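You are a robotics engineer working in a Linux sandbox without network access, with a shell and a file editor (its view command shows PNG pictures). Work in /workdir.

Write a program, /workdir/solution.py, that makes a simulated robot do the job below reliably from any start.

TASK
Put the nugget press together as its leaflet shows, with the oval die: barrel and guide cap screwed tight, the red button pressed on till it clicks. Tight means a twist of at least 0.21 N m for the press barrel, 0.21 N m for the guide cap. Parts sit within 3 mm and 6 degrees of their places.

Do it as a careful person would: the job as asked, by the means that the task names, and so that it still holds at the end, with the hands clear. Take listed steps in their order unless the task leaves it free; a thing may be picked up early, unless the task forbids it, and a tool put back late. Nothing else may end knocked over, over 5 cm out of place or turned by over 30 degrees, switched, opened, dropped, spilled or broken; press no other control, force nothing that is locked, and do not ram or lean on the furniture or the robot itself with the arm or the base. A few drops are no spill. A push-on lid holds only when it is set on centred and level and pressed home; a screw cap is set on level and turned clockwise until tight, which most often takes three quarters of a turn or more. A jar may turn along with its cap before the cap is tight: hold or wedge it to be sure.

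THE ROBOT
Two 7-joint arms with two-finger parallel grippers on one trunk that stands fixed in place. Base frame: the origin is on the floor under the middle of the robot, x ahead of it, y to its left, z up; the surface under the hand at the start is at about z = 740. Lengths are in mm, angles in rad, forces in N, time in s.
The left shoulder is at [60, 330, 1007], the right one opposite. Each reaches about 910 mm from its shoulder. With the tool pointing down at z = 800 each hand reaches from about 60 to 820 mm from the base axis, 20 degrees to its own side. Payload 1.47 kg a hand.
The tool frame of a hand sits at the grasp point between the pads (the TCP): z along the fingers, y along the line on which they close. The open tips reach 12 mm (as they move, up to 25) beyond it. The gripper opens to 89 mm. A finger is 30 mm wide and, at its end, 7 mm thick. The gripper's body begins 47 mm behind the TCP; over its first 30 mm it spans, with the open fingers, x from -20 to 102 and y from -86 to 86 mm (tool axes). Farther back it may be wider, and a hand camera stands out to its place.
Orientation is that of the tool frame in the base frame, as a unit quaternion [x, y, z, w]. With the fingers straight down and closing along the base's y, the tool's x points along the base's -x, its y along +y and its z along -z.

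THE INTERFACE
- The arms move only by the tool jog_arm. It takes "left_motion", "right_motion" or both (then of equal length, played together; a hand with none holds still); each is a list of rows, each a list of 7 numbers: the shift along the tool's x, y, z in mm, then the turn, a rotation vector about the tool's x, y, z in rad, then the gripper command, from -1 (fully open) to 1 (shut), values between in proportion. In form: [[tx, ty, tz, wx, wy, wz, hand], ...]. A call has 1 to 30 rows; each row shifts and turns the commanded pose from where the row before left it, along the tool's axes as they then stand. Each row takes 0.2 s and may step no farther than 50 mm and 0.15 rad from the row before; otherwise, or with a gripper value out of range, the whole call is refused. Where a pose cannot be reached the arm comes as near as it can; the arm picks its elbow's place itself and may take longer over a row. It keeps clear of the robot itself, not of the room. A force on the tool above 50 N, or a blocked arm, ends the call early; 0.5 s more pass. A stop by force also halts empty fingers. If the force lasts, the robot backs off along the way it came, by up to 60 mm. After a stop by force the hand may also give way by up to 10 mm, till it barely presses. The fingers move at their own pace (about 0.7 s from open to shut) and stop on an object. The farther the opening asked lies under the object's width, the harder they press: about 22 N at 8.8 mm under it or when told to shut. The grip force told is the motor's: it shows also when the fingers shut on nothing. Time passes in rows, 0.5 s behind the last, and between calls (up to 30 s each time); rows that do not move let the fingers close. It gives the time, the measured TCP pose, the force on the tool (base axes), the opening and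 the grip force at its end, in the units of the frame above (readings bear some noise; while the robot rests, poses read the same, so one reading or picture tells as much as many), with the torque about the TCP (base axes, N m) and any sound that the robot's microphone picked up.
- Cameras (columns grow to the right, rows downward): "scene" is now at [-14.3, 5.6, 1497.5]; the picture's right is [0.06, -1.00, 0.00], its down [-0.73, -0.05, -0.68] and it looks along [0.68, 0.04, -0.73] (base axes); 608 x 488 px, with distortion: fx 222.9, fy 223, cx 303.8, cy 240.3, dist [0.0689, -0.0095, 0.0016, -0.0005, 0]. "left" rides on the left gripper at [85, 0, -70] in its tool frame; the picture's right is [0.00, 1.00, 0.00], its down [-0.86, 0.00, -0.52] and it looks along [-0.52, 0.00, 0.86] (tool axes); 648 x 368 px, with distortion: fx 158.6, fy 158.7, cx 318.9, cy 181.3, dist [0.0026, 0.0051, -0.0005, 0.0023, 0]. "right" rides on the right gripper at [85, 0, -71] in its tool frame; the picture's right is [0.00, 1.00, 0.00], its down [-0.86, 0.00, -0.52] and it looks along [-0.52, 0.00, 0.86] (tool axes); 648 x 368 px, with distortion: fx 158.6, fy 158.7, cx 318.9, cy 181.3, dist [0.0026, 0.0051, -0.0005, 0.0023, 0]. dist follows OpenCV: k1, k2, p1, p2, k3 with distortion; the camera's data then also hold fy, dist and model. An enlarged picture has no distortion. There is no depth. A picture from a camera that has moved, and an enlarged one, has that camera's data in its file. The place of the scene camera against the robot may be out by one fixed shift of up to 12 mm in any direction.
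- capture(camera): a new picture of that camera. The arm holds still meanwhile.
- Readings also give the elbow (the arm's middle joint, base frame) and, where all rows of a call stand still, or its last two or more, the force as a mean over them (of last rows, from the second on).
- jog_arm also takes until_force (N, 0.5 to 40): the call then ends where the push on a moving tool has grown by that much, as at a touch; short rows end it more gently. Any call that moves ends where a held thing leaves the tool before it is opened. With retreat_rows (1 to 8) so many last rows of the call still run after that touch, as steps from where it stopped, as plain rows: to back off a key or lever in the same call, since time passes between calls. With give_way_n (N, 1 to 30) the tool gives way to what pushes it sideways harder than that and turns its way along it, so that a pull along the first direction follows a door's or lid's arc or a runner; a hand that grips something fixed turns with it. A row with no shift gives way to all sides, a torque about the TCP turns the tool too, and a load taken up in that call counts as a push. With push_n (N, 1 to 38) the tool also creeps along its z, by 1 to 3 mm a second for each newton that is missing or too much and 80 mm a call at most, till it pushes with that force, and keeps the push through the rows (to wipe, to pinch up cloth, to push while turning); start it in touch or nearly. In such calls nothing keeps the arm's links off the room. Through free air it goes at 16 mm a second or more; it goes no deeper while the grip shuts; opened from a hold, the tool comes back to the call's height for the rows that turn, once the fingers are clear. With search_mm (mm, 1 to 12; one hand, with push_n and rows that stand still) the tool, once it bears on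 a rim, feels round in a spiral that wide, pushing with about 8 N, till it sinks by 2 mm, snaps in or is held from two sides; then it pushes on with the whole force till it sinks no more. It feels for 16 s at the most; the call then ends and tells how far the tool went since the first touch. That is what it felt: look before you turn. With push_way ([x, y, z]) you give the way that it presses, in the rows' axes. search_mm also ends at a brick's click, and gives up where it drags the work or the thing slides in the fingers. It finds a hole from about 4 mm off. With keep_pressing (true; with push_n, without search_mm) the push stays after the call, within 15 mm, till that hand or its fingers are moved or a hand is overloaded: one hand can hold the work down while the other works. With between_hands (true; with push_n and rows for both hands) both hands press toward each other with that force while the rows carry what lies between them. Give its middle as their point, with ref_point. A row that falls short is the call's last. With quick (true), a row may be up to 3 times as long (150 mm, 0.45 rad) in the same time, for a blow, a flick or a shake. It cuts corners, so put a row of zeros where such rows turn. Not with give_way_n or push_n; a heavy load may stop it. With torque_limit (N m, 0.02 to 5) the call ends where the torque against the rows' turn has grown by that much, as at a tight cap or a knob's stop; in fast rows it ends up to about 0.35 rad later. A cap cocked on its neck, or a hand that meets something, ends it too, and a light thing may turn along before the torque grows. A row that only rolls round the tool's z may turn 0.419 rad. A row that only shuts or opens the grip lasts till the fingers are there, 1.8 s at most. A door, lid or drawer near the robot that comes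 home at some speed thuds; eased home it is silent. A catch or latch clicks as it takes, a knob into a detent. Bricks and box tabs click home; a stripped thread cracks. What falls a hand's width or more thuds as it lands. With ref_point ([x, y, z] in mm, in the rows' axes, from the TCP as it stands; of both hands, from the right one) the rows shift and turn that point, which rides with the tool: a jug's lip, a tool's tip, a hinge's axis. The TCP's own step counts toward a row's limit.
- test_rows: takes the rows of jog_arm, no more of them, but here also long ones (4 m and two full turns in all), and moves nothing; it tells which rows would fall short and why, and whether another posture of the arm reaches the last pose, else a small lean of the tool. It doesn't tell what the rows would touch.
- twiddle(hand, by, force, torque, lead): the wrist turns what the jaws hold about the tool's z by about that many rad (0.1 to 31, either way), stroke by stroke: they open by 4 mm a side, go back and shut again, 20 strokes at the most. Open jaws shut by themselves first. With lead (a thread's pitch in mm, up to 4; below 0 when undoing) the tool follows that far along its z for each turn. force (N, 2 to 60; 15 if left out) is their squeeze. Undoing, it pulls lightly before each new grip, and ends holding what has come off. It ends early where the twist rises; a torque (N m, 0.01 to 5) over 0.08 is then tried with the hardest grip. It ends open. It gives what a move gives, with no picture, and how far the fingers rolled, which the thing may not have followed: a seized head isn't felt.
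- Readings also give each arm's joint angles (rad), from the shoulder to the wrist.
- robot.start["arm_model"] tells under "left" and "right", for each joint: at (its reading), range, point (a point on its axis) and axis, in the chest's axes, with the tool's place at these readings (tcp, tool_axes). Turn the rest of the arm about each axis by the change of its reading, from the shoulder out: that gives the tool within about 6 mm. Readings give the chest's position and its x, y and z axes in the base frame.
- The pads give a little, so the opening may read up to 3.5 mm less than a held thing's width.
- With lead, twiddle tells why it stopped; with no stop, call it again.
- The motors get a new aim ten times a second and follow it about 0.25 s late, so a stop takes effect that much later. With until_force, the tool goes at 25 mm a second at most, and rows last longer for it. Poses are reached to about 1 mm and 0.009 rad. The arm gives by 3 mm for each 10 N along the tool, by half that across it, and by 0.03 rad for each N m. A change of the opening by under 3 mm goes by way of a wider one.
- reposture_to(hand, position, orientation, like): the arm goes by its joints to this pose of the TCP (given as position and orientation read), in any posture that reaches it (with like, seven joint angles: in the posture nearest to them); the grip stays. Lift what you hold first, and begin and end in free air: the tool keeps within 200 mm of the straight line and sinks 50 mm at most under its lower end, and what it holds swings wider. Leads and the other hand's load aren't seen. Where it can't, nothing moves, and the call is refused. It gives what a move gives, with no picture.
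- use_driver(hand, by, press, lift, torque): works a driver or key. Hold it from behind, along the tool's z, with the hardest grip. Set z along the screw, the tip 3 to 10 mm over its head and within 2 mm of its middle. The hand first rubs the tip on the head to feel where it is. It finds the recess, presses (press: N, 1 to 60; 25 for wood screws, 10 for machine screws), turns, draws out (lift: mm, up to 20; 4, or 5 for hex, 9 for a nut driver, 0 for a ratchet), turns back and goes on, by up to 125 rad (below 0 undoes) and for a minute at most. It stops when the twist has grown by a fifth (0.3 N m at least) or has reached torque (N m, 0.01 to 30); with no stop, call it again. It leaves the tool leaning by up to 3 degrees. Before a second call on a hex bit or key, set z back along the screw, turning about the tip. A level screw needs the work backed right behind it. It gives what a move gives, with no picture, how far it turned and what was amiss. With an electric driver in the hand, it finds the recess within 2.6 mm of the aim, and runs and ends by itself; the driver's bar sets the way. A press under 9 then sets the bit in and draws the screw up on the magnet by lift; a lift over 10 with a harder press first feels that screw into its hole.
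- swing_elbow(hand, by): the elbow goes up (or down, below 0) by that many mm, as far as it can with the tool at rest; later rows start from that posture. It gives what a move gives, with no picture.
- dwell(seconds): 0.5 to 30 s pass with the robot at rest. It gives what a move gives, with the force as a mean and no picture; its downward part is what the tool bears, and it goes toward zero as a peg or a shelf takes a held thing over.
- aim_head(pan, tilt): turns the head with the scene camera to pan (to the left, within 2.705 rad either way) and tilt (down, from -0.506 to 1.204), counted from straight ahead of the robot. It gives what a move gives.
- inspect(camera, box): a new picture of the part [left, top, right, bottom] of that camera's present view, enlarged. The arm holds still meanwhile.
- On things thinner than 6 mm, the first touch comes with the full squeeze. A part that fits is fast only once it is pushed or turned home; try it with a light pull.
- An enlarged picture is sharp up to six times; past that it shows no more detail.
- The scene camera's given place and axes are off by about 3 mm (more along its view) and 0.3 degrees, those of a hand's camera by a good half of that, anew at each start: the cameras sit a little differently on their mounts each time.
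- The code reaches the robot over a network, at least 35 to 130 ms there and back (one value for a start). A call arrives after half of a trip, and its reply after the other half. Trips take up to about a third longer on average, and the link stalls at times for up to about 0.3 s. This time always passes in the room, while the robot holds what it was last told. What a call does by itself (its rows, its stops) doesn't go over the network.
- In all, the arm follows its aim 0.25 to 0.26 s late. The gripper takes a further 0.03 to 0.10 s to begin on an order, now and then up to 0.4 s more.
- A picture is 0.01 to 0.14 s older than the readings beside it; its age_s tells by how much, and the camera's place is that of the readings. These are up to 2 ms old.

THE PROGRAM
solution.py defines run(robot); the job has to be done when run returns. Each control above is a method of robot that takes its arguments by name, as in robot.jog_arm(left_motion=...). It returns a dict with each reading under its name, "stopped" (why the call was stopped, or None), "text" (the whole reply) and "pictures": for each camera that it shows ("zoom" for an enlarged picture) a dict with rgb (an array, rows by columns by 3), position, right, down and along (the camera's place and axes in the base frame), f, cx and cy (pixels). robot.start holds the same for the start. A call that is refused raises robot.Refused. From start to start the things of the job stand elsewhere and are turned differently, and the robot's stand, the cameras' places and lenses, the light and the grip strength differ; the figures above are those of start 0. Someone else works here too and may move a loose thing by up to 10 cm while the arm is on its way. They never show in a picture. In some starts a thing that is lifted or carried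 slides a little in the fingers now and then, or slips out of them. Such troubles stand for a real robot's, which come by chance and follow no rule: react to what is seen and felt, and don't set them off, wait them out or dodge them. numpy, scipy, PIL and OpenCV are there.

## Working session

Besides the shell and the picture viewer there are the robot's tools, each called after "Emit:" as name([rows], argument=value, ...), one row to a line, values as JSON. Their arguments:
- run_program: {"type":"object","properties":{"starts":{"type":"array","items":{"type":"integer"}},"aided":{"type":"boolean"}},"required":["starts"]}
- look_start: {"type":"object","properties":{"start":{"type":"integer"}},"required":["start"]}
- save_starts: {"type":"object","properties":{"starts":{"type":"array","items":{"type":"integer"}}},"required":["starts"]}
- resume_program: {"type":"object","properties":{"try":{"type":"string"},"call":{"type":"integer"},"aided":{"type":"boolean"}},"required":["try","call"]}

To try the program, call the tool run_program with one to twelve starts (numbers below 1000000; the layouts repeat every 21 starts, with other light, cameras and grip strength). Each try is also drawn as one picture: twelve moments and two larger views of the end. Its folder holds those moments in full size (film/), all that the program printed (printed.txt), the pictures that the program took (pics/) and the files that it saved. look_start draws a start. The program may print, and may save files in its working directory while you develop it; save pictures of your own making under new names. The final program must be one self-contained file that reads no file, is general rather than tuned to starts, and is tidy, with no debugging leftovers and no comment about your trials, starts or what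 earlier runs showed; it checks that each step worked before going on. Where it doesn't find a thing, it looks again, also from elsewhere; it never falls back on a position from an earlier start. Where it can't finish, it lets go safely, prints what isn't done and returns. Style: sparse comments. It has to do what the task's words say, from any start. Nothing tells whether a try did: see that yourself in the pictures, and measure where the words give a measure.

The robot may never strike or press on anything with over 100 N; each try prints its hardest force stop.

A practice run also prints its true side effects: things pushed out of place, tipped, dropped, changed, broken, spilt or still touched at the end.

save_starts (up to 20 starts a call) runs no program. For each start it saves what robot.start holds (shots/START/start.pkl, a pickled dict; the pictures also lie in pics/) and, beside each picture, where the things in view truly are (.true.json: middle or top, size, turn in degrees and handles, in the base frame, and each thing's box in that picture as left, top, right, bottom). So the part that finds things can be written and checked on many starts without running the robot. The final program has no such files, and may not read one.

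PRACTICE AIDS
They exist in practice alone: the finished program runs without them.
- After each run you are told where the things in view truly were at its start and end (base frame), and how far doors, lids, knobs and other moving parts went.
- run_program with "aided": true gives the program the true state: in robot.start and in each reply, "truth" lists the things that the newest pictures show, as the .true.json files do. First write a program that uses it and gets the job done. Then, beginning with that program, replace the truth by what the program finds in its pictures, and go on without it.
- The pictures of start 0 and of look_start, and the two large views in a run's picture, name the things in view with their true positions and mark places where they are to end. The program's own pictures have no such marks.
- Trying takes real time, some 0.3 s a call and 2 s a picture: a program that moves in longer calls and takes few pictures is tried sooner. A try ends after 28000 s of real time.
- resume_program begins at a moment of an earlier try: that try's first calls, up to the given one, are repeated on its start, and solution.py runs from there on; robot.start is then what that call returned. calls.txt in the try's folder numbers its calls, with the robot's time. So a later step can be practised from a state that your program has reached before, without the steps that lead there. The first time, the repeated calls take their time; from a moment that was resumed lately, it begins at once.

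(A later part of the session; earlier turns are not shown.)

View /tmp/m1.png

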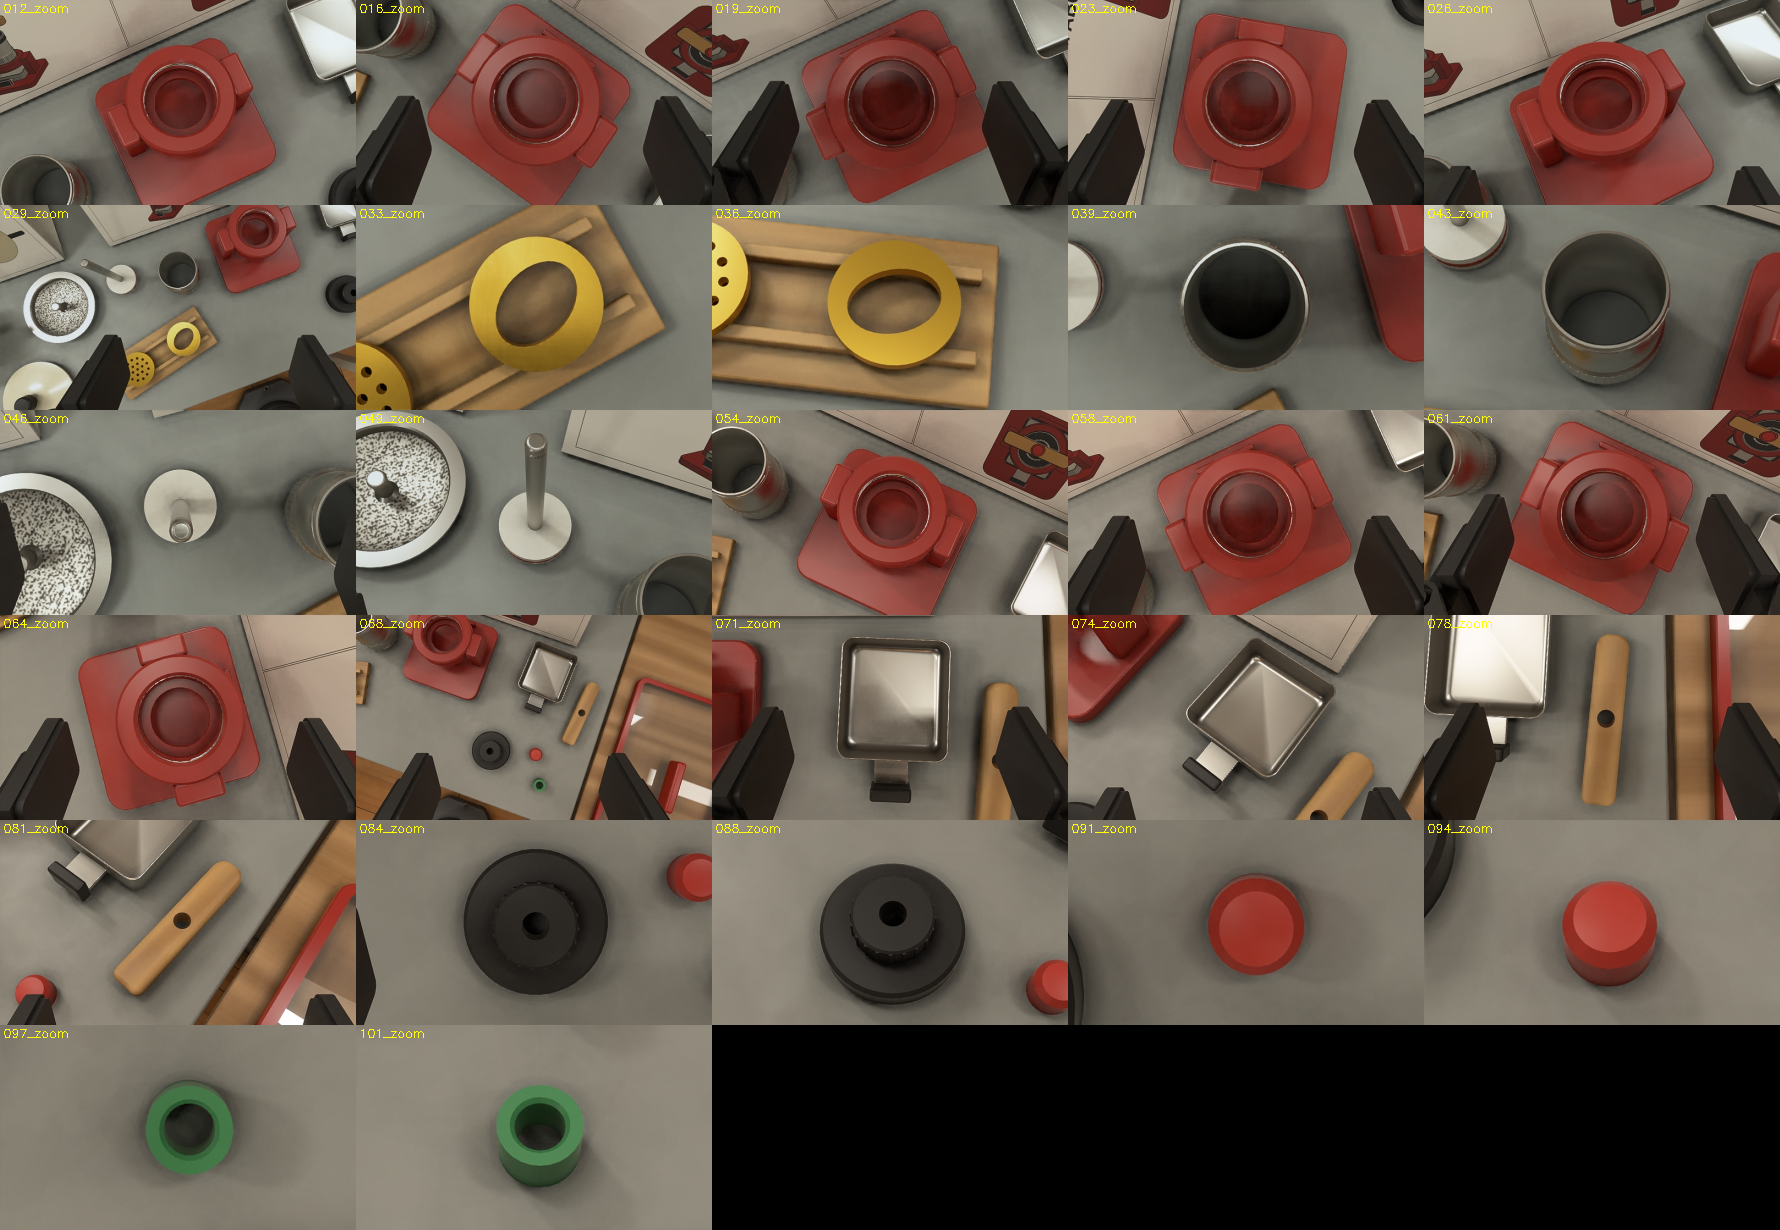

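```bash
cd /workdir && ls && cat src/a_geom.py
```

```text
dev
pics
runs
shots
solution.py
src
start0
tr.py
"""Assembles the nugget press: pan, oval die, barrel, piston, cap, sleeve, handle, button.

Things are found by fitting edge models to enlarged pictures. The press stands too far away for an
upright hand, so the hands work leaning forward, with their cameras looking down on what they hold.
Lengths are in mm and angles in degrees.
"""
import itertools

import cv2
import numpy as np
from scipy.spatial.transform import Rotation

TABLE = 740.0
UP = np.array([0.0, 0.0, 1.0])
SIDE = {"left": 1, "right": -1}


# ---------------------------------------------------------------- poses

def shift(x=0.0, y=0.0, z=0.0):
    pose = np.eye(4)
    pose[:3, 3] = x, y, z
    return pose


def spin(rotvec):
    pose = np.eye(4)
    pose[:3, :3] = Rotation.from_rotvec(rotvec, degrees=True).as_matrix()
    return pose


def yaw(angle):
    return spin([0, 0, angle])


def pitch(angle):
    return spin([0, angle, 0])


def inv(pose):
    return np.linalg.inv(pose)


def place(pose):
    return pose[:3, 3].copy()


def carry(pose, points):
    return np.asarray(points, float) @ pose[:3, :3].T + pose[:3, 3]


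def about(point, turn):
    return shift(*point) @ turn @ shift(*-np.asarray(point, float))


def heading(pose):
    return np.degrees(np.arctan2(pose[1, 0], pose[0, 0]))


def tilt(pose):
    return np.degrees(np.arccos(np.clip(pose[2, 2], -1, 1)))


def turn_between(a, b):
    return Rotation.from_matrix(a[:3, :3].T @ b[:3, :3]).as_rotvec(degrees=True)


def blend(a, b, share):
    pose = a @ spin(turn_between(a, b) * share)
    pose[:3, 3] = place(a) + (place(b) - place(a)) * share
    return pose


def wrap(angle, period=360):
    return (angle + period / 2) % period - period / 2


def norm(vectors):
    return np.linalg.norm(vectors, axis=-1)


def unit(vectors):
    return vectors / np.maximum(norm(vectors), 1e-9)[..., None]


# ---------------------------------------------------------------- shapes
# A shape has a signed distance and edges: rows of point, tangent and the radius it is rounded by.

def loop(outline, z, spacing, radius=0.0):
    closed = np.vstack([outline, outline[:1]])
    along = np.r_[0, np.cumsum(norm(np.diff(closed, axis=0)))]
    at = np.linspace(0, along[-1], max(16, int(along[-1] / spacing)), endpoint=False)

    def sample(s):
        s = s % along[-1]
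        return np.c_[np.interp(s, along, closed[:, 0]), np.interp(s, along, closed[:, 1]), np.full(len(s), z)]

    return np.c_[sample(at), unit(sample(at + 0.5) - sample(at - 0.5)), np.full(len(at), radius)]


def ellipse(a, b):
    t = np.linspace(0, 2 * np.pi, 180, endpoint=False)
    return np.c_[a * np.cos(t), b * np.sin(t)]


def extruded(flat, z, z0, z1):
    high = np.abs(z - (z0 + z1) / 2) - (z1 - z0) / 2
    return np.minimum(np.maximum(flat, high), 0) + np.hypot(np.maximum(flat, 0), np.maximum(high, 0))


class Lathe:
    """A closed (radius, height) profile, turned. Corners listed in `faint` give no edge."""

    def __init__(self, *profile, faint=()):
        self.profile, self.faint = np.array(profile, float), faint

    def distance(self, p):
        r, z = np.hypot(p[..., 0], p[..., 1]), p[..., 2]
        least, inside = np.inf, False
        for (r0, z0), (r1, z1) in zip(self.profile, np.roll(self.profile, -1, 0)):
            if r0 == r1 == 0:
                continue
            t = np.clip(((r - r0) * (r1 - r0) + (z - z0) * (z1 - z0)) / ((r1 - r0) ** 2 + (z1 - z0) ** 2), 0, 1)
            least = np.minimum(least, np.hypot(r - r0 - t * (r1 - r0), z - z0 - t * (z1 - z0)))
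            if z0 != z1:
                inside = inside ^ (((z0 > z) != (z1 > z)) & (r < r0 + (z - z0) * (r1 - r0) / (z1 - z0)))
        return np.where(inside, -least, least)

    def edges(self, spacing):
        rows = [loop(ellipse(r, r), z, spacing) for i, (r, z) in enumerate(self.profile)
                if r > 0 and i not in self.faint]
        for (r0, z0), (r1, z1) in zip(self.profile, self.profile[1:]):
            if r0 == r1 > 0 and z1 > z0:
                rows += [[[0, 0, z, 0, 0, 1, r0]] for z in np.arange(z0 + spacing / 2, z1, spacing)]
        return np.vstack(rows)


class Slab:
    """A box with its upright corners rounded by `corner` and all edges by `fillet`."""

    def __init__(self, x, y, z, corner=0.0, fillet=0.0):
        self.middle = np.array([np.mean(x), np.mean(y)])
        self.corner, self.fillet, self.z = max(corner, fillet), fillet, z
        self.core = np.array([np.ptp(x), np.ptp(y)]) / 2 - self.corner

    def distance(self, p):
        q = np.abs(p[..., :2] - self.middle) - self.core
        flat = norm(np.maximum(q, 0)) + np.minimum(q.max(-1), 0) - self.corner + self.fillet
        return extruded(flat, p[..., 2], self.z[0] + self.fillet, self.z[1] - self.fillet) - self.fillet

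    def edges(self, spacing):
        t = np.radians(np.arange(2.5, 360, 5))
        ring = np.c_[np.cos(t), np.sin(t)]
        outline = self.middle + np.sign(ring) * self.core + ring * (self.corner - self.fillet + 1e-3)
        return np.vstack([loop(outline, z, spacing, self.fillet)
                          for z in (self.z[0] + self.fillet, self.z[1] - self.fillet)])


class Bore:
    """An upright hole of elliptic section."""

    def __init__(self, a, b, z):
        self.a, self.b, self.z = a, b, z

    def distance(self, p):
        flat = (np.hypot(p[..., 0] / self.a, p[..., 1] / self.b) - 1) * min(self.a, self.b)
        return extruded(flat, p[..., 2], self.z[0] - 2, self.z[1] + 2)

    def edges(self, spacing):
        return np.vstack([loop(ellipse(self.a, self.b), z, spacing / 2) for z in self.z])


class Thing:
    """A rigid thing; its origin lies on its axis, at its foot. `paint` gives colours at points of its skin."""

    def __init__(self, name, solids, holes=(), paint=(), period=0, spacing=3.0):
        self.name, self.solids, self.holes, self.period = name, solids, holes, period
        self.paint = [(colour, np.array(points, float)) for colour, points in paint]
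        edges = np.vstack([shape.edges(spacing) for shape in (*solids, *holes)])
        rounded = edges[edges[:, 6] > 0]
        self.edges = np.vstack([edges, rounded * [1, 1, 1, 1, 1, 1, -1]])
        reach = np.abs(edges[:, 6:]) * np.sqrt(1 - np.minimum(edges[:, 3:6] ** 2, 1))
        self.low, self.high = (edges[:, :3] - reach).min(0), (edges[:, :3] + reach).max(0)
        self.middle, self.radius = (self.low + self.high) / 2, norm(self.high - self.low) / 2

    def distance(self, p):
        d = np.min([solid.distance(p) for solid in self.solids], 0)
        for hole in self.holes:
            d = np.maximum(d, -hole.distance(p))
        return d


def dots(radius, z, count=12):
    t = np.linspace(0, 2 * np.pi, count, endpoint=False)
    return [(radius * np.cos(a), radius * np.sin(a), z) for a in t]


def lattice(xs, ys, zs):
    return np.array(list(itertools.product(xs, ys, zs)), float)
```

```bash
cd /workdir && cat src/b_models.py && cat src/c_vision.py
```

```text
# ---------------------------------------------------------------- the kit

STAND = Thing("stand", [
    Lathe((22, 46), (39.5, 46), (41.5, 48), (41.5, 62), (39.5, 64), (29.3, 64), (28.3, 63), (28.3, 56), (27, 56),
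          (27, 50), (22, 50), faint=(1, 6, 7)),
    Slab((-75, 55), (-65, 65), (0, 14), 14, 2),
    Slab((-15, 15), (40.5, 55), (12, 60), 2, 2), Slab((-15, 15), (-55, -40.5), (12, 60), 2, 2)],
    paint=[("red", dots(35, 64) + list(lattice([-62, -50], [-52, 52], [14])))], period=360, spacing=4)
PAN = Thing("catch pan", [Slab((-42, 42), (-38, 38), (0, 21), 8), Slab((-61, -42), (-12, 12), (19, 20)),
                          Slab((-69, -61), (-14, 14), (7, 23), 1.5, 1.5)],
            [Slab((-41, 41), (-37, 37), (1, 40), 7)],
            [("black", lattice([-66, -64], [-9, 0, 9], [23])), ("steel", lattice([-20, 20], [-20, 20], [1]))], 360)
DIE = Thing("oval die", [Lathe((0, 0), (26.3, 0), (26.3, 6), (0, 6))], [Bore(19.5, 13, (0, 6))],
            [("yellow", dots(23, 6))], 180)
BOARD = Thing("die board", [Slab((-85, 85), (-36, 36), (0, 8), 1, 1), Slab((-80, 80), (15, 21), (7, 15)),
                            Slab((-80, 80), (-21, -15), (7, 15))],
              paint=[("wood", lattice([-75, 0, 75], [-30, 30], [8]))], period=180, spacing=6)
BARREL = Thing("barrel", [Lathe((25, 0), (27.5, 0), (27.5, 8), (29.3, 10), (29.3, 24), (27.6, 26), (27.6, 65),
                                (26.8, 66), (25, 66), faint=(2, 3, 6))],
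               paint=[("steel", dots(26, 66) + dots(27.6, 45))])
PISTON = Thing("piston", [Lathe((0, 0), (24, 0), (24, 14), (5, 14), (5, 120.5), (3.5, 122), (0, 122), faint=(3,))],
               paint=[("white", dots(17, 14))])
CAP = Thing("guide cap", [Lathe((28.3, 0), (31.5, 0), (31.5, 12), (30, 14), (16.5, 14), (16.5, 25.3), (15.8, 26),
                                (5.6, 26), (5.6, 9), (28.3, 9), faint=(4, 5))],
            paint=[("black", dots(24, 14) + dots(11, 26))])
SLEEVE = Thing("sleeve", [Lathe((6.6, 0), (9.25, 0), (9.25, 14), (6.6, 14), (5.6, 13), (5.6, 1))],
               paint=[("green", dots(8, 14) + dots(9.25, 7))], spacing=1.5)
HANDLE = Thing("handle", [Slab((-54, 54), (-11, 11), (0, 14), 8, 2)], [Bore(5.8, 5.8, (0, 14))],
               [("wood", lattice([-44, -28, -12, 12, 28, 44], [-5, 5], [14]))], 180)
BUTTON = Thing("button", [Lathe((5.5, 0), (10.4, 0), (10.4, 12.5), (8, 16), (0, 16), (0, 10), (5.5, 10))],
               paint=[("red", dots(5, 16, 6) + dots(10.4, 6))], spacing=1.5)


def tip_depth(opening):
    return np.interp(opening, [20, 40, 60, 75, 89], [25, 23.5, 20, 16.5, 12])


def finger_boxes(opening):
    y, z = opening / 2, tip_depth(opening)
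    half = [((-15, 15), (y, y + 7), (z - 38, z)), ((-9, 9), (y + 7, y + 14), (z - 40, z - 7)),
            ((-14, 14), (y + 1, y + 22), (z - 56, z - 38)), ((-8, 8), (y + 14, y + 43), (z - 85, z - 48))]
    return half + [(x, (-y[1], -y[0]), z) for x, y, z in half]


PALM = [((-22, 22), (-46, 46), (-80, -47)), ((-36, 36), (-46, 46), (-150, -80))]
CAMERA_AND_WRIST = [((66, 103), (-15, 15), (-100, -55)), ((-45, 45), (-45, 45), (-290, -150))]


# ---------------------------------------------------------------- seeing

def pixel(picture, local):
    """Where points given in a camera's own axes fall in its full, distorted picture."""
    x, y = (local[..., :2] / local[..., 2:]).T
    k1, k2, p1, p2, k3 = picture["dist"]
    r2 = x * x + y * y
    gain = 1 + r2 * (k1 + r2 * (k2 + r2 * k3))
    x, y = x * gain + 2 * p1 * x * y + p2 * (r2 + 2 * x * x), y * gain + 2 * p2 * x * y + p1 * (r2 + 2 * y * y)
    return np.array([picture["cx"] + picture["f"] * x, picture["cy"] + picture["f"] * y]).T


def camera_pose(picture):
    pose = shift(*picture["position"])
    pose[:3, :3] = Rotation.from_matrix(np.c_[picture["right"], picture["down"], picture["along"]]).as_matrix()
    return pose


def ramp(value, start, full):
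    return np.clip((value - start) / (full - start), 0, 1)


class View:
    """An enlarged picture, with its camera's corrected pose and the hands that may hide things in it."""

    def __init__(self, picture, camera, mount_error, grey, hands=()):
        self.camera, self.grey, self.hands = camera, grey, hands
        self.stated = camera_pose(picture)
        self.pose = self.stated @ mount_error
        self.f, self.centre = picture["f"], np.array([picture["cx"], picture["cy"]])
        self.rgb = np.asarray(picture["rgb"], np.float32)
        self.size = np.array(self.rgb.shape[1::-1])
        self.log = np.log(self.rgb + 25)
        self.smooth = cv2.GaussianBlur(self.log, (0, 0), 0.8)
        self.maps = {}

    def project(self, points):
        local = (points - self.pose[:3, 3]) @ self.pose[:3, :3]
        return local[..., :2] / np.maximum(local[..., 2:], 1) * self.f + self.centre

    def scale(self, point):
        return self.f / max((point - self.pose[:3, 3]) @ self.pose[:3, 2], 1)

    def shows(self, uv, border=3):
        return np.all((uv >= border) & (uv < self.size - border - 1), -1)

    def lookup(self, image, uv, *layer):
        u, v = np.moveaxis(np.clip(uv + 0.5, 0, self.size - 1).astype(np.int32), -1, 0)
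        return image[(*layer, v, u)]

    def colour(self, name):
        if name not in self.maps:
            rgb = cv2.GaussianBlur(self.rgb, (0, 0), 1.2) / self.grey
            hue, sat, val = cv2.split(cv2.cvtColor(rgb.astype(np.float32), cv2.COLOR_RGB2HSV))

            def tint(middle, width, least):
                return ramp(np.abs(wrap(hue - middle)), width + 8, width) * ramp(sat, least - 0.12, least)

            pale = ramp(sat, 0.42, 0.28)
            self.maps.update(red=tint(0, 10, 0.4), green=tint(135, 35, 0.27), yellow=tint(44, 12, 0.36),
                             wood=tint(32, 10, 0.3), steel=pale, white=pale * ramp(val, 0.85, 1.15),
                             black=ramp(val, 0.85, 0.6) * ramp(sat, 0.6, 0.45))
        return self.maps[name]

    def edge_maps(self, blur):
        """For eight directions: how much each pixel looks like an edge that runs across that direction."""
        blur = 2.0 ** round(np.log2(max(blur, 1)))
        if blur not in self.maps:
            gx, gy = (cv2.Sobel(self.smooth, cv2.CV_32F, *d) / 8 for d in ((1, 0), (0, 1)))
            slopes = np.array([norm(gx * np.cos(a) + gy * np.sin(a)) for a in np.arange(8) * np.pi / 8], np.float32)
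            strength = slopes / (slopes + 0.03)
            strength = np.maximum(strength - np.roll(strength, 4, 0), 0)
            spread = np.ones((int(blur) // 2 * 2 + 1,) * 2, np.uint8)
            self.maps[blur] = np.array([cv2.GaussianBlur(cv2.dilate(s, spread), (0, 0), blur / 2) for s in strength])
        return self.maps[blur]

    def hidden(self, points, things, own=None):
        """Which points lie behind a hand or behind one of the (thing, pose) pairs."""
        eye = place(self.pose)
        rays = unit(eye - points)
        blocked = np.zeros(len(points), bool)
        for tool, opening in self.hands:
            start, way = carry(inv(tool), points)[:, None], (rays @ tool[:3, :3])[:, None] + 1e-9
            boxes = np.array(finger_boxes(opening) + PALM)
            ends = (boxes[..., 0] - 0.8 - start) / way, (boxes[..., 1] + 0.8 - start) / way
            enter, leave = np.minimum(*ends).max(-1), np.maximum(*ends).min(-1)
            blocked |= np.any((leave > np.maximum(enter, 0)) & (enter < norm(eye - points)[:, None]), 1)
        for thing, pose in things:
            back = inv(pose)
            start, way = carry(back, points), rays @ pose[:3, :3]
            nearest = np.maximum(np.sum((thing.middle - start) * way, 1), 0)
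            todo = np.flatnonzero(~blocked & (norm(start + way * nearest[:, None] - thing.middle) < thing.radius))
            gone = np.maximum(nearest - thing.radius, 0)
            margin = -0.2 if thing is own else 0.3
            gone += 0 if thing is own else 1.5
            while len(todo):
                d = thing.distance(start[todo] + way[todo] * gone[todo, None])
                blocked[todo[d < margin]] = True
                gone[todo] += np.maximum(d, 0.8)
                todo = todo[(d >= margin) & (gone[todo] < nearest[todo] + thing.radius)]
        return blocked

    def outline(self, thing, pose, others=(), every=1):
        """The visible edge points of a thing, with their pixels and their normals in the picture."""
        edges = thing.edges[::every]
        points, tangents = carry(pose, edges[:, :3]), edges[:, 3:6] @ pose[:3, :3].T
        across = np.cross(tangents, unit(points - place(self.pose)))
        points = points + unit(across) * edges[:, 6:]
        uv = self.project(points)
        keep = np.flatnonzero(self.shows(uv) & (norm(across) > 0.15) & (points[:, 2] > TABLE - 1.5))
        keep = keep[~self.hidden(points[keep], [(thing, pose), *others], thing)]
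        run = unit(self.project(points[keep] + 0.1 * tangents[keep]) - uv[keep])
        return points[keep], uv[keep], np.c_[-run[:, 1], run[:, 0]]

    def nearest_edges(self, uv, normals, reach):
        """How far along its normal each pixel is from the best edge near it, and how clear that edge is."""
        steps = np.arange(-np.ceil(reach) - 1.5, np.ceil(reach) + 1.6, 0.5)
        profile = 0
        for side in (-2, 0, 2):
            at = uv[:, None] + normals[:, None] * steps[:, None] + side * (normals[:, None, ::-1] * [1, -1])
            profile = profile + cv2.remap(self.smooth, at.astype(np.float32), None, cv2.INTER_LINEAR,
                                          borderMode=cv2.BORDER_REPLICATE) / 3
        slope, steps = norm(profile[:, 2:] - profile[:, :-2]), steps[1:-1]
        before, here, after = slope[:, :-2], slope[:, 1:-1], slope[:, 2:]
        clear = np.where((here >= before) & (here > after), here ** 2 / (here ** 2 + 0.025 ** 2), 0)
        pick = np.arange(len(uv)), np.argmax(clear * np.exp(-(steps[1:-1] / reach) ** 2), 1)
        nudge = 0.25 * (before - after)[pick] / np.minimum((before - 2 * here + after)[pick], -1e-6)
        return steps[1:-1][pick[1]] + np.clip(nudge, -0.5, 0.5), clear[pick]

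    def pull(self, thing, pose, others, reach):
        """Edge points, the way in space that each is measured along, their misses in mm and their weights."""
        points, uv, normals = self.outline(thing, pose, others)
        if not len(points):
            return points, points, np.zeros(0), np.zeros(0)
        scale = self.scale(points.mean(0))
        reach = max(reach * scale, 1.5)
        miss, clear = self.nearest_edges(uv, normals, reach)
        ways = np.stack([np.sum((self.project(points + 0.1 * axis) - uv) * normals, 1) for axis in np.eye(3)], 1)
        weight = clear / (1 + (2.5 * miss / reach) ** 2) ** 2 / (0.25 ** 2 + (1 / scale) ** 2)
        return points, ways / 0.1 / scale, miss / scale, weight

    def painted(self, thing, pose, others=(), offsets=np.zeros((1, 3))):
        """The share of a thing's visible skin that has the right colour, at each of the offsets."""
        share = np.ones(len(offsets))
        for name, points in thing.paint:
            points = carry(pose, points)
            points = points[~self.hidden(points + 0.5 * unit(place(self.pose) - points), [(thing, pose), *others], thing)]
            if len(points):
                share *= self.lookup(self.colour(name), self.project(points + offsets[:, None])).mean(1)
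        return share

    def scan(self, thing, pose, offsets, grain, others=()):
        """How well a thing matches the picture when it is shifted by each of the offsets."""
        score = self.painted(thing, pose, others, offsets)
        worth = np.flatnonzero(score > 0.3)
        points, _, normals = self.outline(thing, pose, others, 3) if len(worth) else ([], [], [])
        result = np.zeros(len(offsets))
        if len(points) >= 8:
            bins = np.round(np.arctan2(normals[:, 1], normals[:, 0]) / np.pi * 8).astype(int) % 8
            maps = self.edge_maps(grain * self.scale(points.mean(0)))
            uv = self.project(points + offsets[worth, None])
            hits = self.lookup(maps, uv, bins) * self.shows(uv)
            result[worth] = hits.sum(1) / (len(points) + 6) * (0.5 + 0.5 * score[worth])
        return result

    def match(self, thing, pose, others=()):
        """From 0 to 1: how much of a thing's outline lies on edges, given that its colour is there."""
        points, uv, normals = self.outline(thing, pose, others)
        if len(points) < 15:
            return 0.0
        near = max(0.3 * self.scale(points.mean(0)), 0.8)
        miss, clear = self.nearest_edges(uv, normals, 1.5 * near)
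        return float(np.sum(clear * (np.abs(miss) < near)) / (len(points) + 10)
                     * ramp(self.painted(thing, pose, others)[0], 0.1, 0.6))


def sensitivity(points, ways, frame):
    """How each measure changes with shifts along, and turns about, the axes of a frame."""
    axes = frame[:3, :3]
    return np.c_[ways @ axes, np.radians(np.cross(points - place(frame), ways) @ axes)]


def nudged(frame, step):
    return frame @ shift(*step[:3]) @ spin(step[3:])


def refine(views, thing, pose, slack, others=(), axes=None, reaches=(2.5, 1.5, 0.9, 0.5, 0.5)):
    """Fits a thing's pose. `slack` tells how far it may be out along and about the axes (the base's by default)."""
    prior, total = np.diag(1 / np.maximum(slack, 1e-3) ** 2), np.zeros(6)
    for reach in reaches:
        frame = np.eye(4) if axes is None else axes.copy()
        frame[:3, 3] = carry(pose, thing.middle)
        normal, rhs = prior.copy(), -prior @ total
        for view in views:
            points, ways, miss, weight = view.pull(thing, pose, others, reach)
            rows = sensitivity(points, ways, frame)
            normal += (rows.T * weight) @ rows
            rhs += (rows.T * weight) @ miss
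        step = np.linalg.solve(normal, rhs)
        total += step
        pose = nudged(frame, step) @ inv(frame) @ pose
    return pose


FLAT = np.array([5.0, 5, 0, 0, 0, 8])


def search(view, thing, rests, middle, span, others=(), keep=4):
    """The best (match, pose) of a thing within `span` (x, y) of `middle`; `rests` are its poses at the origin."""
    cell, grain = 90.0, 2.0
    counts = np.maximum(np.round(2 * np.asarray(span) / cell), 1).astype(int)
    half = np.asarray(span) / counts
    offsets = lattice(*(np.arange(-h, h + grain, grain) for h in half), [0])
    found = []
    for i, j in itertools.product(*map(range, counts)):
        centre = shift(*(middle[:2] - span + half * (2 * np.array([i, j]) + 1)))
        for rest in rests:
            pose = centre @ rest
            if not view.shows(view.project(carry(pose, thing.middle) + offsets[::37])).any():
                break
            scores = view.scan(thing, pose, offsets, grain, others if counts.max() == 1 else ())
            if scores.max() > 0:
                found.append((scores.max(), shift(*offsets[scores.argmax()]) @ pose))
    found.sort(key=lambda item: -item[0])
    tried, best = [], (0.0, None)
    for _, pose in found:
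        if len(tried) == keep:
            break
        if sum(norm(place(pose) - place(other)) < 10 for other in tried) < 2:
            tried.append(pose)
            pose = refine([view], thing, pose, FLAT if thing.period or tilt(pose) > 5 else FLAT * [1, 1, 1, 1, 1, 0], others)
            best = max(best, (view.match(thing, pose, others), pose), key=lambda item: item[0])
    return best


def upright(thing, z=TABLE, near=None, within=180):
    if not thing.period:
        return [shift(z=z)]
    within, step = min(within, thing.period / 2), min(12.0, 280 / thing.radius)
    angles = np.linspace(-within, within, int(2 * within / step) + 2)
    return [shift(z=z) @ yaw(angle + (near or 0)) for angle in angles]


def calibrate(views, thing, pose, errors):
    """Fits the thing's place on the table together with the mounting errors of the cameras that saw it."""
    cameras = sorted({view.camera for view in views})
    slack = np.r_[FLAT * 4, np.tile([2.5, 2.5, 2.5, 0.25, 0.25, 0.25], len(cameras))]
    prior = np.diag(1 / np.maximum(slack, 1e-3) ** 2)
    own = {}
    for view in views:
        match, rough = search(view, thing, [shift(z=pose[2, 3]) @ yaw(heading(pose))], place(pose), (12, 12))
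        if match > 0:
            own[view] = refine([view], thing, rough, [5, 5, 3, 0.4, 0.4, 3])
    if not own:
        return None
    for reach in (1.0, 1.0, 0.7, 0.5, 0.5):
        state = np.r_[np.zeros(6), *(np.r_[place(errors[c]), turn_between(np.eye(4), errors[c])] for c in cameras)]
        normal, rhs = prior.copy(), -prior @ state
        for view in views:
            if view not in own:
                continue
            seen = pose if own[view] is None else own[view]
            points, ways, miss, weight = view.pull(thing, seen, (), reach)
            miss = miss + np.sum(ways * (points - carry(pose @ inv(seen), points)), 1)
            rows = np.zeros((len(points), len(slack)))
            column = 6 + 6 * cameras.index(view.camera)
            rows[:, :6] = sensitivity(points, ways, pose)
            rows[:, column:column + 6] = -sensitivity(points, ways, view.pose)
            normal += (rows.T * weight) @ rows
            rhs += (rows.T * weight) @ miss
        steps = np.linalg.solve(normal, rhs).reshape(-1, 6)
        pose = nudged(pose, steps[0])
        for camera, step in zip(cameras, steps[1:]):
            errors[camera] = nudged(errors[camera], step)
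        for view in views:
            view.pose = view.stated @ errors[view.camera]
        own = dict.fromkeys(own)
    return pose
```

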